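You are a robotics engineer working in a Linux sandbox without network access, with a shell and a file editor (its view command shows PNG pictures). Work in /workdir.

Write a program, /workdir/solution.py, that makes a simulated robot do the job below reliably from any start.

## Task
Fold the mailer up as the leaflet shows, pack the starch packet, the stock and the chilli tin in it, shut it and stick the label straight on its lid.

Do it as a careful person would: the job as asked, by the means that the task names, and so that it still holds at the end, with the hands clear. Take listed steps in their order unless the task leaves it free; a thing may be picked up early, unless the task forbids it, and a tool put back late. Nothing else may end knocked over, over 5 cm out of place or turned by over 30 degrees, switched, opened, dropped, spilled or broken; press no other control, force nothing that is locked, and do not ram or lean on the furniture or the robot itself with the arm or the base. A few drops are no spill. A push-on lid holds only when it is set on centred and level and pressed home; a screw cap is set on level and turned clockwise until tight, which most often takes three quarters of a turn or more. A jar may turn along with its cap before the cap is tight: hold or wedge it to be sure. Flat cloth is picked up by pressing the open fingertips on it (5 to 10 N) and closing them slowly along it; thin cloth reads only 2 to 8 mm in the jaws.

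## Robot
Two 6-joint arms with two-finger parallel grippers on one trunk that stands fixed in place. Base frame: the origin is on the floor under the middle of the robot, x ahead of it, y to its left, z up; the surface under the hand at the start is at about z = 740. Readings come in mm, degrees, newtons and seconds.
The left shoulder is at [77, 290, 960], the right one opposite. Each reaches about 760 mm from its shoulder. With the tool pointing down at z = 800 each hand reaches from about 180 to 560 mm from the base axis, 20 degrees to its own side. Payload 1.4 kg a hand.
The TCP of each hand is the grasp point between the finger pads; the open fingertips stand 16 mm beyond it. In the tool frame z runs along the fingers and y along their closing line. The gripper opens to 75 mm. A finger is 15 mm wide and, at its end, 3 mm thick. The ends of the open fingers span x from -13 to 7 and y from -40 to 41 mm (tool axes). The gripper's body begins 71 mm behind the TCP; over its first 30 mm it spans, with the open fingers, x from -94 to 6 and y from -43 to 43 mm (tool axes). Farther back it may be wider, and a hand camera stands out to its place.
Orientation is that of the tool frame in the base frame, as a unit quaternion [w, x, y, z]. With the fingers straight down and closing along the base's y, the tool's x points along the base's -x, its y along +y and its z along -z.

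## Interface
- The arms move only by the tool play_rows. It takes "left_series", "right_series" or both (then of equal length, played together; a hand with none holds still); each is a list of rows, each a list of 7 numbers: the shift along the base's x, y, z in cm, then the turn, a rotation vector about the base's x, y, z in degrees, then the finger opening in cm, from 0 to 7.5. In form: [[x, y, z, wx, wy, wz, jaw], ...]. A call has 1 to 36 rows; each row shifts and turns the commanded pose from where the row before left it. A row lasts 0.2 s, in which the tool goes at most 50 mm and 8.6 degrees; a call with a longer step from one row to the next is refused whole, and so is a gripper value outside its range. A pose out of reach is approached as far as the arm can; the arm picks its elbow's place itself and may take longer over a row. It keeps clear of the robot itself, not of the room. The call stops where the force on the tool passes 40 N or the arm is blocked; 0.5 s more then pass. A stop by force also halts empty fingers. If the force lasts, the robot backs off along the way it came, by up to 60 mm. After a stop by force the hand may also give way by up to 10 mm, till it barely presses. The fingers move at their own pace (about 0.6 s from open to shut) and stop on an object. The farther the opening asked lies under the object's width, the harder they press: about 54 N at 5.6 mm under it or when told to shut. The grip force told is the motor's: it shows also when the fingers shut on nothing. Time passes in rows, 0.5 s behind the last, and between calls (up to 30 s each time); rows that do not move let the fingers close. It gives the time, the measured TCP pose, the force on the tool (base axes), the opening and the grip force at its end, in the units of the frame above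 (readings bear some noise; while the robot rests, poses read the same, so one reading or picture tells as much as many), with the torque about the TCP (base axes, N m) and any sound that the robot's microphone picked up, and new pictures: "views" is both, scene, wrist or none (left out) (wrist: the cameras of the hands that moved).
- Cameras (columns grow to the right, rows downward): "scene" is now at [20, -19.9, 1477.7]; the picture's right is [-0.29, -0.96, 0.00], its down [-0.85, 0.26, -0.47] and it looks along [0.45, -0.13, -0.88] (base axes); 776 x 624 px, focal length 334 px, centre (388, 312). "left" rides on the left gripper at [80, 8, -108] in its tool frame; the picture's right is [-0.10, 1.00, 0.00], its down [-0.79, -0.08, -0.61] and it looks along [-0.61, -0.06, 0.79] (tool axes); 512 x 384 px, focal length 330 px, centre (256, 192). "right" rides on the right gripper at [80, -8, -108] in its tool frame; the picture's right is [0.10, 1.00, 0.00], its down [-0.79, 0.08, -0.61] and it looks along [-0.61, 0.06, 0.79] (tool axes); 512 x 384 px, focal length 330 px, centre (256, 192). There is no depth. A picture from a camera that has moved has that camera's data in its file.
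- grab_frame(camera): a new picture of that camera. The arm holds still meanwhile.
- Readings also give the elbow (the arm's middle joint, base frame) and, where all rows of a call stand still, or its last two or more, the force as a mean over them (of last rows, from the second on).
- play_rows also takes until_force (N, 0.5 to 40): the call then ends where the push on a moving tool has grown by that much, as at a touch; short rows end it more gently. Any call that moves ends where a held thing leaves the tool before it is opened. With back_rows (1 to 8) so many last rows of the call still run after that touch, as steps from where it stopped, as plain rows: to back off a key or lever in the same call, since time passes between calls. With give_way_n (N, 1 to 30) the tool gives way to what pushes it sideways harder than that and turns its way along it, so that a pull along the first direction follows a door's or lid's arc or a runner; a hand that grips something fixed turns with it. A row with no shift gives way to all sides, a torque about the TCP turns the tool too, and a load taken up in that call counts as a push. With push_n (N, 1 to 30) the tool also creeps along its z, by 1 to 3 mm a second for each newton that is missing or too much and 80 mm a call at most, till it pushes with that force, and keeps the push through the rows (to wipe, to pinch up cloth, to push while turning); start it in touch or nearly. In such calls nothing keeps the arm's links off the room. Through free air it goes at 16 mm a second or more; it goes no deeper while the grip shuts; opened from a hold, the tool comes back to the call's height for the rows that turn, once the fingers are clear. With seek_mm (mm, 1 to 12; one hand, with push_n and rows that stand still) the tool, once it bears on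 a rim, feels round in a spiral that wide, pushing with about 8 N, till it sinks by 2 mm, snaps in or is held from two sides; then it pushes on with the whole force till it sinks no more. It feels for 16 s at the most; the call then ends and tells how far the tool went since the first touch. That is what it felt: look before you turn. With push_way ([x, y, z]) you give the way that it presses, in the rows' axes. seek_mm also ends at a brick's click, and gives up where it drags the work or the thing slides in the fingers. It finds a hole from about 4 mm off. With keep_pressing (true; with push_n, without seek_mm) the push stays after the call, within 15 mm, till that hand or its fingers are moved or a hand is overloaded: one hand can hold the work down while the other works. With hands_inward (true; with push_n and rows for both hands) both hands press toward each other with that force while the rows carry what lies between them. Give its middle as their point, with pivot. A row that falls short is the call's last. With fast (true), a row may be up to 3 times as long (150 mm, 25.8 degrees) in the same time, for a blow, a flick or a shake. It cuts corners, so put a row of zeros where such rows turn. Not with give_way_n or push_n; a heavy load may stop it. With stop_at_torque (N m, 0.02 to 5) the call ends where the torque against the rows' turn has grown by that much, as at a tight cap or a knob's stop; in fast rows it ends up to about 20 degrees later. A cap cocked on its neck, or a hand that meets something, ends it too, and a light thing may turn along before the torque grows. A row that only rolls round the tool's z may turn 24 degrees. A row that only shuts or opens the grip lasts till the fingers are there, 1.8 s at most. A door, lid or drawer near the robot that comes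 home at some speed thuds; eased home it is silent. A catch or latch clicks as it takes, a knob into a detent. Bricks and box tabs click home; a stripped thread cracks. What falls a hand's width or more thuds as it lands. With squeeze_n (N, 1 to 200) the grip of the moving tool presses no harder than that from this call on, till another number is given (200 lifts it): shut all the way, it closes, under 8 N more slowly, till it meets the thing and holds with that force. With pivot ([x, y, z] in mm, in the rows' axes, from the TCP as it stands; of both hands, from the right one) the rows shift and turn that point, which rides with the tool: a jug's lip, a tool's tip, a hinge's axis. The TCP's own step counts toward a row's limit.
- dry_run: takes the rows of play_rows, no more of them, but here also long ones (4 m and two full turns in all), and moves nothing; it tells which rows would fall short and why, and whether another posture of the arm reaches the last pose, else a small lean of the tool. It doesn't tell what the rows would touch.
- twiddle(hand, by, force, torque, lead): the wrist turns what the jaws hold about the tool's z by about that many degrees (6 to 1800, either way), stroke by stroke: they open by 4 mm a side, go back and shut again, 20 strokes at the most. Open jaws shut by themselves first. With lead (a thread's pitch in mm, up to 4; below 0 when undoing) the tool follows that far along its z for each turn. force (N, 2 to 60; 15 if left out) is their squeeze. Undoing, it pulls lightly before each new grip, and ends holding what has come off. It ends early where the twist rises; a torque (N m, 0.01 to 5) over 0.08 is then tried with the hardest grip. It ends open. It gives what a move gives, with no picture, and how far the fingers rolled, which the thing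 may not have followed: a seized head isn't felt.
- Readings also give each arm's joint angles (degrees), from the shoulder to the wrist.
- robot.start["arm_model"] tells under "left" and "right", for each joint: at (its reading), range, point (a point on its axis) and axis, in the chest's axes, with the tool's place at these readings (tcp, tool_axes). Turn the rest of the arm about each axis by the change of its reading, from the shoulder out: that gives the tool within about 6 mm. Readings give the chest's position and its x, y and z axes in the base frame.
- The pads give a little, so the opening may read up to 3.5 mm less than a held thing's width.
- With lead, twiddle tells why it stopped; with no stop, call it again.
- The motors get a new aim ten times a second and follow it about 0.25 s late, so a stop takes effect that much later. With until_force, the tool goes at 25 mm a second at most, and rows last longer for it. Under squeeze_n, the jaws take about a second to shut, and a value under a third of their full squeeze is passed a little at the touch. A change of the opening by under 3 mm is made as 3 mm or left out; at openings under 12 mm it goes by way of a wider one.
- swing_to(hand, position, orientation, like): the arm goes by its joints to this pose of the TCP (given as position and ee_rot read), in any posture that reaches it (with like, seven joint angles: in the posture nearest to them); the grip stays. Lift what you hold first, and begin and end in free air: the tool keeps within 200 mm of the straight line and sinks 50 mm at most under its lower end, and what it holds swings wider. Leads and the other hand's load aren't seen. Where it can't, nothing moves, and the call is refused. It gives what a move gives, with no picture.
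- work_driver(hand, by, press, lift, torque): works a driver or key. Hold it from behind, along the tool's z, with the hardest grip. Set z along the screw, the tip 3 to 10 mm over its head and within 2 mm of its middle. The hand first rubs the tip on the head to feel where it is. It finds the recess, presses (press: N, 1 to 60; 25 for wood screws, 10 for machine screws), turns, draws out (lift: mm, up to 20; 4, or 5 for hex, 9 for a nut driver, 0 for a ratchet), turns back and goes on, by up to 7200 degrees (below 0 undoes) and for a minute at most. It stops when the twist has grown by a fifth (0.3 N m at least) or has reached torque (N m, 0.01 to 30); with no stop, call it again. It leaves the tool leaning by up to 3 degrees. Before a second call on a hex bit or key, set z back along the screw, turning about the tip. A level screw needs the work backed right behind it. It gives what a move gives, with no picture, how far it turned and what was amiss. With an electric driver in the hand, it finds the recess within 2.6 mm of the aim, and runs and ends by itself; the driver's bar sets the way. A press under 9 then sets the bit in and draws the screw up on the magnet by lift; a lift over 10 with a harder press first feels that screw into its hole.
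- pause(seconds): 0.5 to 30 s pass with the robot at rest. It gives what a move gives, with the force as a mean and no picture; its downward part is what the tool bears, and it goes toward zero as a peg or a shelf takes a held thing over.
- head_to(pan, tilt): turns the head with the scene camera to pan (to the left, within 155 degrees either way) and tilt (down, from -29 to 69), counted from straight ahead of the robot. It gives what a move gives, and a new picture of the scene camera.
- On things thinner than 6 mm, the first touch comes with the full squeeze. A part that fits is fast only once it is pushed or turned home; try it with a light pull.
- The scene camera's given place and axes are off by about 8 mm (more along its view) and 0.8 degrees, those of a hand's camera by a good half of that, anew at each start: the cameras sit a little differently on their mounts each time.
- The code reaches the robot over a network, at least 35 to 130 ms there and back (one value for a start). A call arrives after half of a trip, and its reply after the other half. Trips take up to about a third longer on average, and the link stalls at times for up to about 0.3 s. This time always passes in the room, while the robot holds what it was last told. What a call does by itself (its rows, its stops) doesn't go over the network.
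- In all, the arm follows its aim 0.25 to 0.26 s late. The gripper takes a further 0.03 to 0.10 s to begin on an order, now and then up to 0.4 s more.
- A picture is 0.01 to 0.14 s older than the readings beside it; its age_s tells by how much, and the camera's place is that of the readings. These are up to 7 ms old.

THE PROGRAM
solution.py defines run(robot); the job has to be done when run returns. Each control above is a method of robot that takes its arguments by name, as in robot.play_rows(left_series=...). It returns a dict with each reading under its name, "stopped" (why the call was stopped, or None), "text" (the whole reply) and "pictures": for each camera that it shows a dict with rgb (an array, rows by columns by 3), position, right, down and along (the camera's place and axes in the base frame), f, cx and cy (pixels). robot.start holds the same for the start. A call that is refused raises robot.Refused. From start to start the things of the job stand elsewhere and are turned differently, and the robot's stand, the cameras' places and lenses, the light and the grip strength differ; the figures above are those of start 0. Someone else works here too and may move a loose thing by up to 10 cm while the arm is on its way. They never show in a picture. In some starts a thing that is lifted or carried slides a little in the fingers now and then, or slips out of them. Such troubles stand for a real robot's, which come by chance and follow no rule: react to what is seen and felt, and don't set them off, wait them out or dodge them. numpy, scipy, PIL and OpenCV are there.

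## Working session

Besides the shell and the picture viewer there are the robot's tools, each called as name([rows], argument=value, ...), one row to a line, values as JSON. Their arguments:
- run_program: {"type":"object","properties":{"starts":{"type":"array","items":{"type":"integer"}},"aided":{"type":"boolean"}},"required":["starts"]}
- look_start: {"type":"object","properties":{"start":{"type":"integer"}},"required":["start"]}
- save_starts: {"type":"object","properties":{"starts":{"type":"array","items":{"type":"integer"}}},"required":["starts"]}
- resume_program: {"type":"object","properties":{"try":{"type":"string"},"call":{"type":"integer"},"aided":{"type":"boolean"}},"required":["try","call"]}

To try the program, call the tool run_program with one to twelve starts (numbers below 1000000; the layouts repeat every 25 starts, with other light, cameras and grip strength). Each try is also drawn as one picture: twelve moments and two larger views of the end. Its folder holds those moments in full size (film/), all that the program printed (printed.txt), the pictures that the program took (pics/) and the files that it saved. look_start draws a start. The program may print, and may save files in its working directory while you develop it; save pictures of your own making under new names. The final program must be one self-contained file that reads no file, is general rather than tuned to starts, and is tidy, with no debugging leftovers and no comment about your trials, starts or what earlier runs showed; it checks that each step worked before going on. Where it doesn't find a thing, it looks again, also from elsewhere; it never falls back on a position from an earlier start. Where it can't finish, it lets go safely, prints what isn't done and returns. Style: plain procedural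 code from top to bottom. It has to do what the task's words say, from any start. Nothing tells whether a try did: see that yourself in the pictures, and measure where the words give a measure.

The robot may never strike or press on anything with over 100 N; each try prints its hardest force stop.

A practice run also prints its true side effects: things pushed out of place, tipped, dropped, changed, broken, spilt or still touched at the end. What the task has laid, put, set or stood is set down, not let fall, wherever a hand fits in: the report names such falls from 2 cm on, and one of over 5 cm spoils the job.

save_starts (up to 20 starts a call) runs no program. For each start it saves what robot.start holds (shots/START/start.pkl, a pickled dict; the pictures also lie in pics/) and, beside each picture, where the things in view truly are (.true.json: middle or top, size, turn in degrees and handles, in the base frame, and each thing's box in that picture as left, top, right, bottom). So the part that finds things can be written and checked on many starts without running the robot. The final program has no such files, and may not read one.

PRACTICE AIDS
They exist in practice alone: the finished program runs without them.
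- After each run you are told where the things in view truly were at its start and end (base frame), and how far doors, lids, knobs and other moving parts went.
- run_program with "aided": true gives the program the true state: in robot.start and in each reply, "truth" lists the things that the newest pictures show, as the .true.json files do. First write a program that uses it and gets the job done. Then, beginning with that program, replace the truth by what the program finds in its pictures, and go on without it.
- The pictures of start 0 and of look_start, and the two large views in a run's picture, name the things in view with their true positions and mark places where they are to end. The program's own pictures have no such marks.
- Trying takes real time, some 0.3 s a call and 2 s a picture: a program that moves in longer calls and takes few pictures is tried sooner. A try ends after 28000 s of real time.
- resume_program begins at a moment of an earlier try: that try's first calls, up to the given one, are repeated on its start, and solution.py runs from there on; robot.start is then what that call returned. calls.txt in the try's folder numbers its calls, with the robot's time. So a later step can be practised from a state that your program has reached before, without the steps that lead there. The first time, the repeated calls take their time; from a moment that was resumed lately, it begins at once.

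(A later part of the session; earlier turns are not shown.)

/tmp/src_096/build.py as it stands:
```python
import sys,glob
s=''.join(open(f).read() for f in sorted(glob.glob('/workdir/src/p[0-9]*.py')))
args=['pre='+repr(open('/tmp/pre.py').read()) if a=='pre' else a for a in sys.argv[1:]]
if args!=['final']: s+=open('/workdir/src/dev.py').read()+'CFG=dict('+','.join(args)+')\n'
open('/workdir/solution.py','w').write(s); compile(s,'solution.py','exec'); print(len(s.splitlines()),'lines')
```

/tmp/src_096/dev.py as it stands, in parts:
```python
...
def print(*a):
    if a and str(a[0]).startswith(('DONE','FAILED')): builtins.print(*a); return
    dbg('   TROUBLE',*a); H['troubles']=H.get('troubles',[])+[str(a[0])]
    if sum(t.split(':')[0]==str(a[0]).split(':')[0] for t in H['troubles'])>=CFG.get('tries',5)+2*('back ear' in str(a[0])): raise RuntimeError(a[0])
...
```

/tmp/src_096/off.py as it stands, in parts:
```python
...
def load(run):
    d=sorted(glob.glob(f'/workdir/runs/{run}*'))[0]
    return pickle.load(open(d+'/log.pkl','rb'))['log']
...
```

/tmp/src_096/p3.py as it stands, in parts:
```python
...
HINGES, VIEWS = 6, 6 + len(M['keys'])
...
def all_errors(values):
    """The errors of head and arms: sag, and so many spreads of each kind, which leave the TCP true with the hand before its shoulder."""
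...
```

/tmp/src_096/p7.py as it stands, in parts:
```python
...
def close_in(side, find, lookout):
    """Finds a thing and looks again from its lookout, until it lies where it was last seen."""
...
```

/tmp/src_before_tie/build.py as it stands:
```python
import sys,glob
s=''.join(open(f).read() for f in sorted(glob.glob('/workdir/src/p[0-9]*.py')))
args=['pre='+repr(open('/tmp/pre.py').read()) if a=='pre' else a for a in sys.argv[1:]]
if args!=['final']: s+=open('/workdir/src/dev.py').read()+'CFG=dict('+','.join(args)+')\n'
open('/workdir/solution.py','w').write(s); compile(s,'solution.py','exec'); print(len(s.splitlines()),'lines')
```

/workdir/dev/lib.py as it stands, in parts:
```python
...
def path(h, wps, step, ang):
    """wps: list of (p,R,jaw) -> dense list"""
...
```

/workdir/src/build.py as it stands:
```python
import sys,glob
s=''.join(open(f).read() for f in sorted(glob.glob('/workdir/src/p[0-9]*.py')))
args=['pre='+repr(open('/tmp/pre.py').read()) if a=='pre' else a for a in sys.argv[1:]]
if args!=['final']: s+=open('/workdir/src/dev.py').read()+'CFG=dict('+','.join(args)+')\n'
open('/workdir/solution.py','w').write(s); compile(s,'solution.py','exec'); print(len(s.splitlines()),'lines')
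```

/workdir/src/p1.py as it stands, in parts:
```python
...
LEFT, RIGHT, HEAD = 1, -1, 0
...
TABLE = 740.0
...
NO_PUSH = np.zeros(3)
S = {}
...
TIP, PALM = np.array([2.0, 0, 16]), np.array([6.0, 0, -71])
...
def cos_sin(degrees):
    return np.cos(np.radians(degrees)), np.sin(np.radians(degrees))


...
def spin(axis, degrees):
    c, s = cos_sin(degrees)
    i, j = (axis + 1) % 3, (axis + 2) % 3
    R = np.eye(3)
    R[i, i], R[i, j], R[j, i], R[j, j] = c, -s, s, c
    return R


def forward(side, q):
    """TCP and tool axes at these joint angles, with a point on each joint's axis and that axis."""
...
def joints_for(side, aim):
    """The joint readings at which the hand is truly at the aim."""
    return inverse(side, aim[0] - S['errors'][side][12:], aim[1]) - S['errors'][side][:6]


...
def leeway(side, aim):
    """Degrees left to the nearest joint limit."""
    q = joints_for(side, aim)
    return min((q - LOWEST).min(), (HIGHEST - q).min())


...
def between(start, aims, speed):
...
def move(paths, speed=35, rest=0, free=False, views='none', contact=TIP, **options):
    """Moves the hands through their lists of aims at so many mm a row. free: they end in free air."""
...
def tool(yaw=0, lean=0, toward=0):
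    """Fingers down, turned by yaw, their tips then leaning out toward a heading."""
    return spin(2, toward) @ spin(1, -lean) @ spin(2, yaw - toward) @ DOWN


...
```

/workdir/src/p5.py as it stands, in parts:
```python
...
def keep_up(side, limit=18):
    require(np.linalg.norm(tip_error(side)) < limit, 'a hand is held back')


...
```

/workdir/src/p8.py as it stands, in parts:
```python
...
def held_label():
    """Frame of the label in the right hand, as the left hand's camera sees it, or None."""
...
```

View /workdir/pics/m.png

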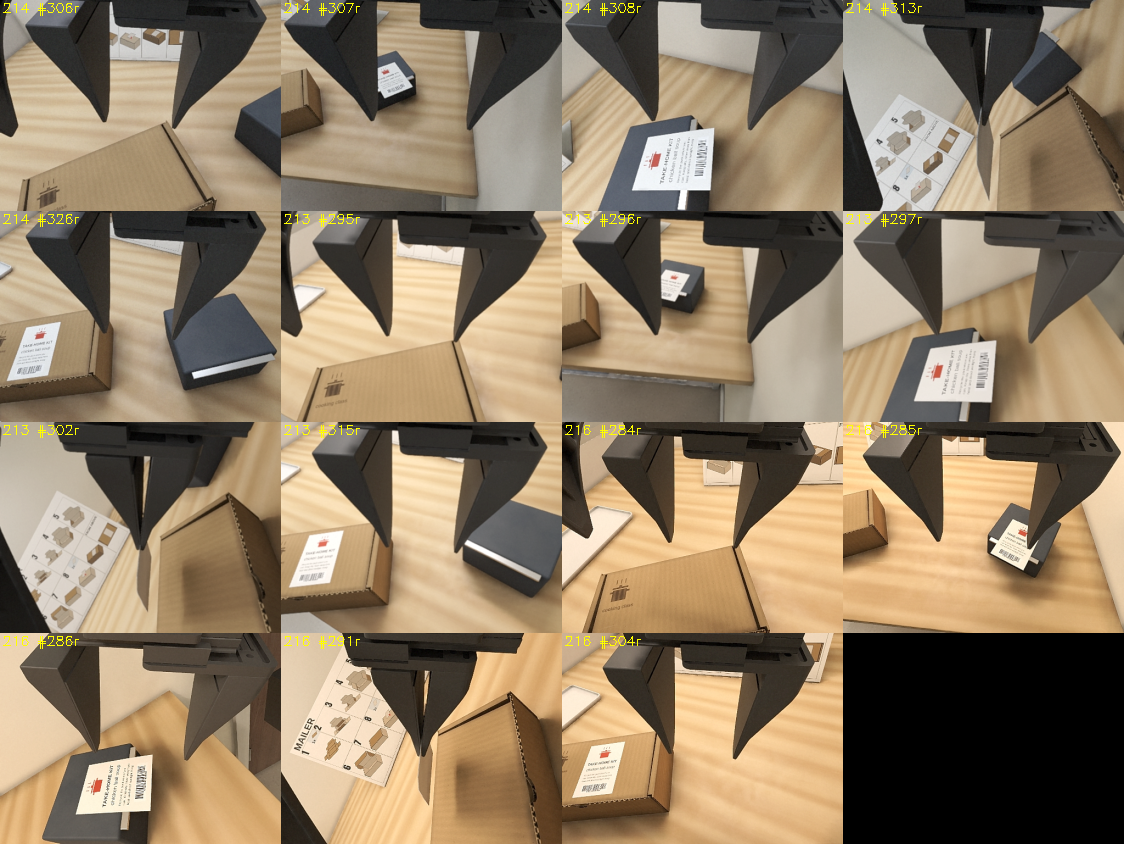

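```bash
cd /workdir; cat > /tmp/w5.py <<'E'
import sys; sys.path.insert(0,'/workdir/src')
from off import *
S.update(errors=all_errors(np.zeros(45)),mailer=np.zeros(VIEWS),tries=0,aim={}); S['mailer'][[0,1,2,5]]=368,-20,TABLE,28
L=pickle.load(open('/tmp/labs.pkl','rb'))
def aim(label, along, up, jaw, lean, slant=0):
    R = spin(2, label[1]) @ tool(-90, lean) @ spin(1, slant)
    return label[0] + spin(2, label[1]) @ [along, 0, up] - R @ (TIP - [0, jaw / 2, 0]), R, jaw, NO_PUSH
def gap(a,e): return forward(RIGHT,joints_for(RIGHT,a))[2][:,1].min()-e
if __name__=='__main__':
  ways=((55,0),(50,0),(45,0),(50,-8),(45,-8),(50,-14),(45,-14),(42,-16),(45,8),(42,14),(38,14))
  print(' '*7,*[f'{w[0]},{w[1]:<4}' for w in ways])
  for k,(label,e) in L.items():
    s=''
    for way in ways: s+=f" {gap(aim(label,-66,-10,0,*way),e):3.0f}/{leeway(RIGHT,aim(label,-45,0,0,*way)):<3.0f}"
    s+=' ||'
    for sl in (0,-8,-14): a=aim(label,-92,40,72,25,sl); s+=f" {gap(a,e):3.0f}/{leeway(RIGHT,a):<3.0f}"
    print(f'{k:2d} {label[1]:3.0f}',s)
E
python3 /tmp/w5.py
```

```text
        55,0    50,0    45,0    50,-8   45,-8   50,-14  45,-14  42,-16  45,8    42,14   38,14  
 0   2  144/31  144/31  144/32  169/22  170/23  189/15  189/17  196/16  113/40   88/43   90/46  || 145/44  171/38  191/33 
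 1  15   82/16   84/18   87/21  108/10  111/13  127/5   130/8   138/8    65/29   51/37   53/39  || 102/39  127/33  146/29 
 3   4  192/-1  192/3   193/7   218/-0  219/4   238/-2  239/3   246/5   169/12  152/18  152/22  || 197/32  223/30  243/29 
 5 -18  172/3   169/7   165/11  195/2   191/7   214/0   210/5   214/7   140/16  119/23  116/26  || 147/34  172/32  191/30 
 8  24   26/31   36/36   45/38   70/29   75/29   88/22   92/22  101/20   13/42   -3/37    4/38  ||  76/38   98/40  116/34 
11   1  105/34  105/37  105/39  130/28  130/30  150/22  150/24  157/24   80/42   63/42   63/46  || 105/48  131/48  151/43 
12   3  159/-15 190/-10 190/-6  216/-14 217/-9  236/-15 237/-10 244/-7  165/-1  148/6   149/9   || 194/20  220/19  240/19 
13 -13  208/13  208/16  208/19  208/14  208/14  208/10  208/9   208/7   188/20  168/23  166/26  || 200/18  208/12  208/8  
16 -26  245/-7  241/-3  236/2   266/-5  261/-1  284/-6  279/-1  282/2   211/5   190/12  186/15  || 210/27  235/26  253/26 
20  14  137/24  139/25  142/27  163/16  166/18  182/10  185/12  193/11  117/36   95/42   99/44  || 156/41  180/34  199/29 
21  17  134/2   137/4   140/7   161/-3  164/0   179/-8  183/-4  191/-3  118/15  104/22  107/24  || 157/28  182/24  201/21 
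23  13  108/7   110/10  112/13  134/2   137/6   153/-3  156/1   164/2    89/21   75/28   77/30  || 125/33  150/28  170/25 
 2  15   85/41   87/45   90/49  111/41  114/45  130/36  133/39  141/39   67/44   53/43   56/47  || 105/47  129/55  148/58 
 4  16   53/34   55/39   58/44   79/43   82/48   98/43  101/45  109/45   36/41   17/38   19/36  ||  74/39   98/50  117/58 
 9  12  117/12  119/15  121/19  143/9   146/13  162/5   165/9   173/11   98/26   83/33   85/36  || 133/40  158/36  177/33 
14  36   47/38   53/40   59/43   71/31   78/34   87/26   93/28  103/29   42/43   35/43   40/46  ||  93/49  113/53  129/47 
19 -11  203/-2  201/2   199/6   227/0   225/5   247/0   245/5   250/8   173/9   153/15  151/18  || 187/31  213/31  233/26 
24  30   53/27   57/28   63/29   78/18   83/20   94/11  100/13  109/12   40/38   25/42   31/46  ||  92/42  113/35  130/30 
 6   7  151/7   152/10  153/14  177/5   178/9   197/2   198/6   206/9   129/20  113/27  114/30  || 160/37  186/33  205/31 
 7  14  128/19  130/22  132/25  154/15  157/18  173/10  176/14  184/14  110/33   95/41   97/44  || 146/45  171/39  190/35 
10  18   68/34   71/39   74/44   94/35   98/37  113/28  116/31  125/30   52/41   35/42   38/46  ||  92/45  116/53  134/48 
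15  -5  155/7   154/11  153/15  180/8   179/12  200/6   199/11  205/13  127/19  108/26  108/29  || 147/39  174/37  193/36 
17  17  152/15  155/17  158/20  179/9   182/12  197/4   200/7   209/7   136/28  123/36  125/38  || 175/38  199/33  218/29 
18   2  196/6   196/9   196/12  222/1   222/5   241/-3  242/0   249/2   171/19  154/27  154/29  || 198/32  224/28  244/25 
22   4  187/12  188/15  188/17  213/6   214/9   233/1   234/4   241/5   164/25  147/33  148/35  || 192/35  218/30  238/26 
```

```bash
cd /workdir; python3 - <<'E'
import sys; sys.path.insert(0,'/tmp'); from sub import *
between('p8','def take_label():','def held_label():','''def table_edge():
    """The y at which the table ends on the right."""
    taken = np.c_[S['room'][120:190, 65::-1] < 0, np.ones(70, bool)]
    return np.percentile(-440 - 4 * taken.argmax(1), 30)


def label_aim(label, along, up, jaw, lean, slant):
    """The lower fingertip on the label's long axis; the hand is slanted about its closing line."""
    R = spin(2, label[1]) @ tool(-90, lean) @ spin(1, slant)
    return label[0] + spin(2, label[1]) @ [along, 0, up] - R @ (TIP - [0, jaw / 2, 0]), R, jaw, NO_PUSH


def label_way(label):
    """Lean and slant that keep the arm off its limits and off a wall beside the table."""
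    def ease(way):
        outermost = forward(RIGHT, joints_for(RIGHT, label_aim(label, -66, -10, 0, *way)))[2][:, 1].min()
        return min(0, leeway(RIGHT, label_aim(label, -45, 0, 0, *way)) - 4, (outermost - table_edge() - 100 - 8 * S['tries']) / 3)

    return max(((55, 0), (50, 0), (45, 0), (50, -8), (45, -8), (45, 8), (45, -14), (42, -16), (42, 14), (38, 14), (40, -20)), key=ease)


def take_label():
    """Pinches the end that stands out of the feeder and peels the label off."""
    def aim(along, up, jaw):
        return label_aim(label, along, up, jaw, lean, slant)

    label = close_in(RIGHT, find_label, lambda label: label_aim(label, -92, 40, 72, 25, min(0, label_way(label)[1])))
    lean, slant = label_way(label)
    c, s = cos_sin(lean)
    depth = 5 + 12.5 * c / s
    jaw = (depth + 14) / s
    move({RIGHT: [aim(-80, 14, jaw), aim(-66, -depth, jaw)]}, 15, free=True)
    move({RIGHT: [aim(-35, -depth, jaw)]}, 8, rest=1)
    keep_up(RIGHT, 9)
    move({RIGHT: [aim(-35, 2 - share * depth, share * jaw) for share in (0.8, 0.6, 0.4, 0, 0, 0, 0)]}, squeeze_n=200)
    S['label'] = np.array([[0, 1, 0], [0, 0, 1], [1, 0, 0]]) @ spin(2, -slant)
    move({RIGHT: [aim(along, up, 0) for along, up in ((-39, 20), (-43, 50), (-43, 110))]}, 7)


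''')
E
cat > /tmp/w6.py <<'E'
import sys; sys.path.insert(0,'/workdir/src')
from off import *
S.update(errors=all_errors(np.zeros(45)),mailer=np.zeros(VIEWS),tries=0,aim={}); S['mailer'][[0,1,2,5]]=368,-20,TABLE,28
L=pickle.load(open('/tmp/labs.pkl','rb'))
label=(np.zeros(3),0.)
for sl in (-16,14):
    R=label_aim(label,0,0,0,90,sl)[1]; B=np.array([[0, 1, 0], [0, 0, 1], [1, 0, 0]]) @ spin(2, -sl); print((R@B).round(2).tolist())
import off
for k,(label,e) in sorted(L.items()):
    off.table_edge=lambda e=e:e
    r=[]
    for S['tries'] in range(3): r.append(label_way(label))
    print(k,r)
E
python3 /tmp/w6.py
```

```text
[[1.0, -0.0, 0.0], [-0.0, 1.0, 0.0], [-0.0, -0.0, 1.0]]
[[1.0, -0.0, 0.0], [-0.0, 1.0, 0.0], [-0.0, -0.0, 1.0]]
0 [(55, 0), (55, 0), (55, 0)]
1 [(50, -8), (50, -8), (45, -14)]
2 [(50, -8), (50, -8), (45, -14)]
3 [(45, 0), (45, 0), (45, 0)]
4 [(45, -14), (42, -16), (40, -20)]
5 [(50, 0), (50, 0), (50, 0)]
6 [(55, 0), (55, 0), (55, 0)]
7 [(55, 0), (55, 0), (55, 0)]
8 [(42, -16), (40, -20), (40, -20)]
9 [(55, 0), (55, 0), (55, 0)]
10 [(45, -14), (45, -14), (45, -14)]
11 [(55, 0), (50, -8), (50, -8)]
12 [(42, 14), (42, 14), (42, 14)]
13 [(55, 0), (55, 0), (55, 0)]
14 [(42, -16), (40, -20), (40, -20)]
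15 [(55, 0), (55, 0), (55, 0)]
16 [(45, 8), (45, 8), (45, 8)]
17 [(55, 0), (55, 0), (55, 0)]
18 [(55, 0), (55, 0), (55, 0)]
19 [(45, 0), (45, 0), (45, 0)]
20 [(55, 0), (55, 0), (55, 0)]
21 [(50, 0), (50, 0), (50, 0)]
22 [(55, 0), (55, 0), (55, 0)]
23 [(55, 0), (50, 0), (45, -8)]
24 [(42, -16), (42, -16), (40, -20)]
```

```bash
cd /workdir; python3 src/build.py override=False
```

```text
1894 lines
```

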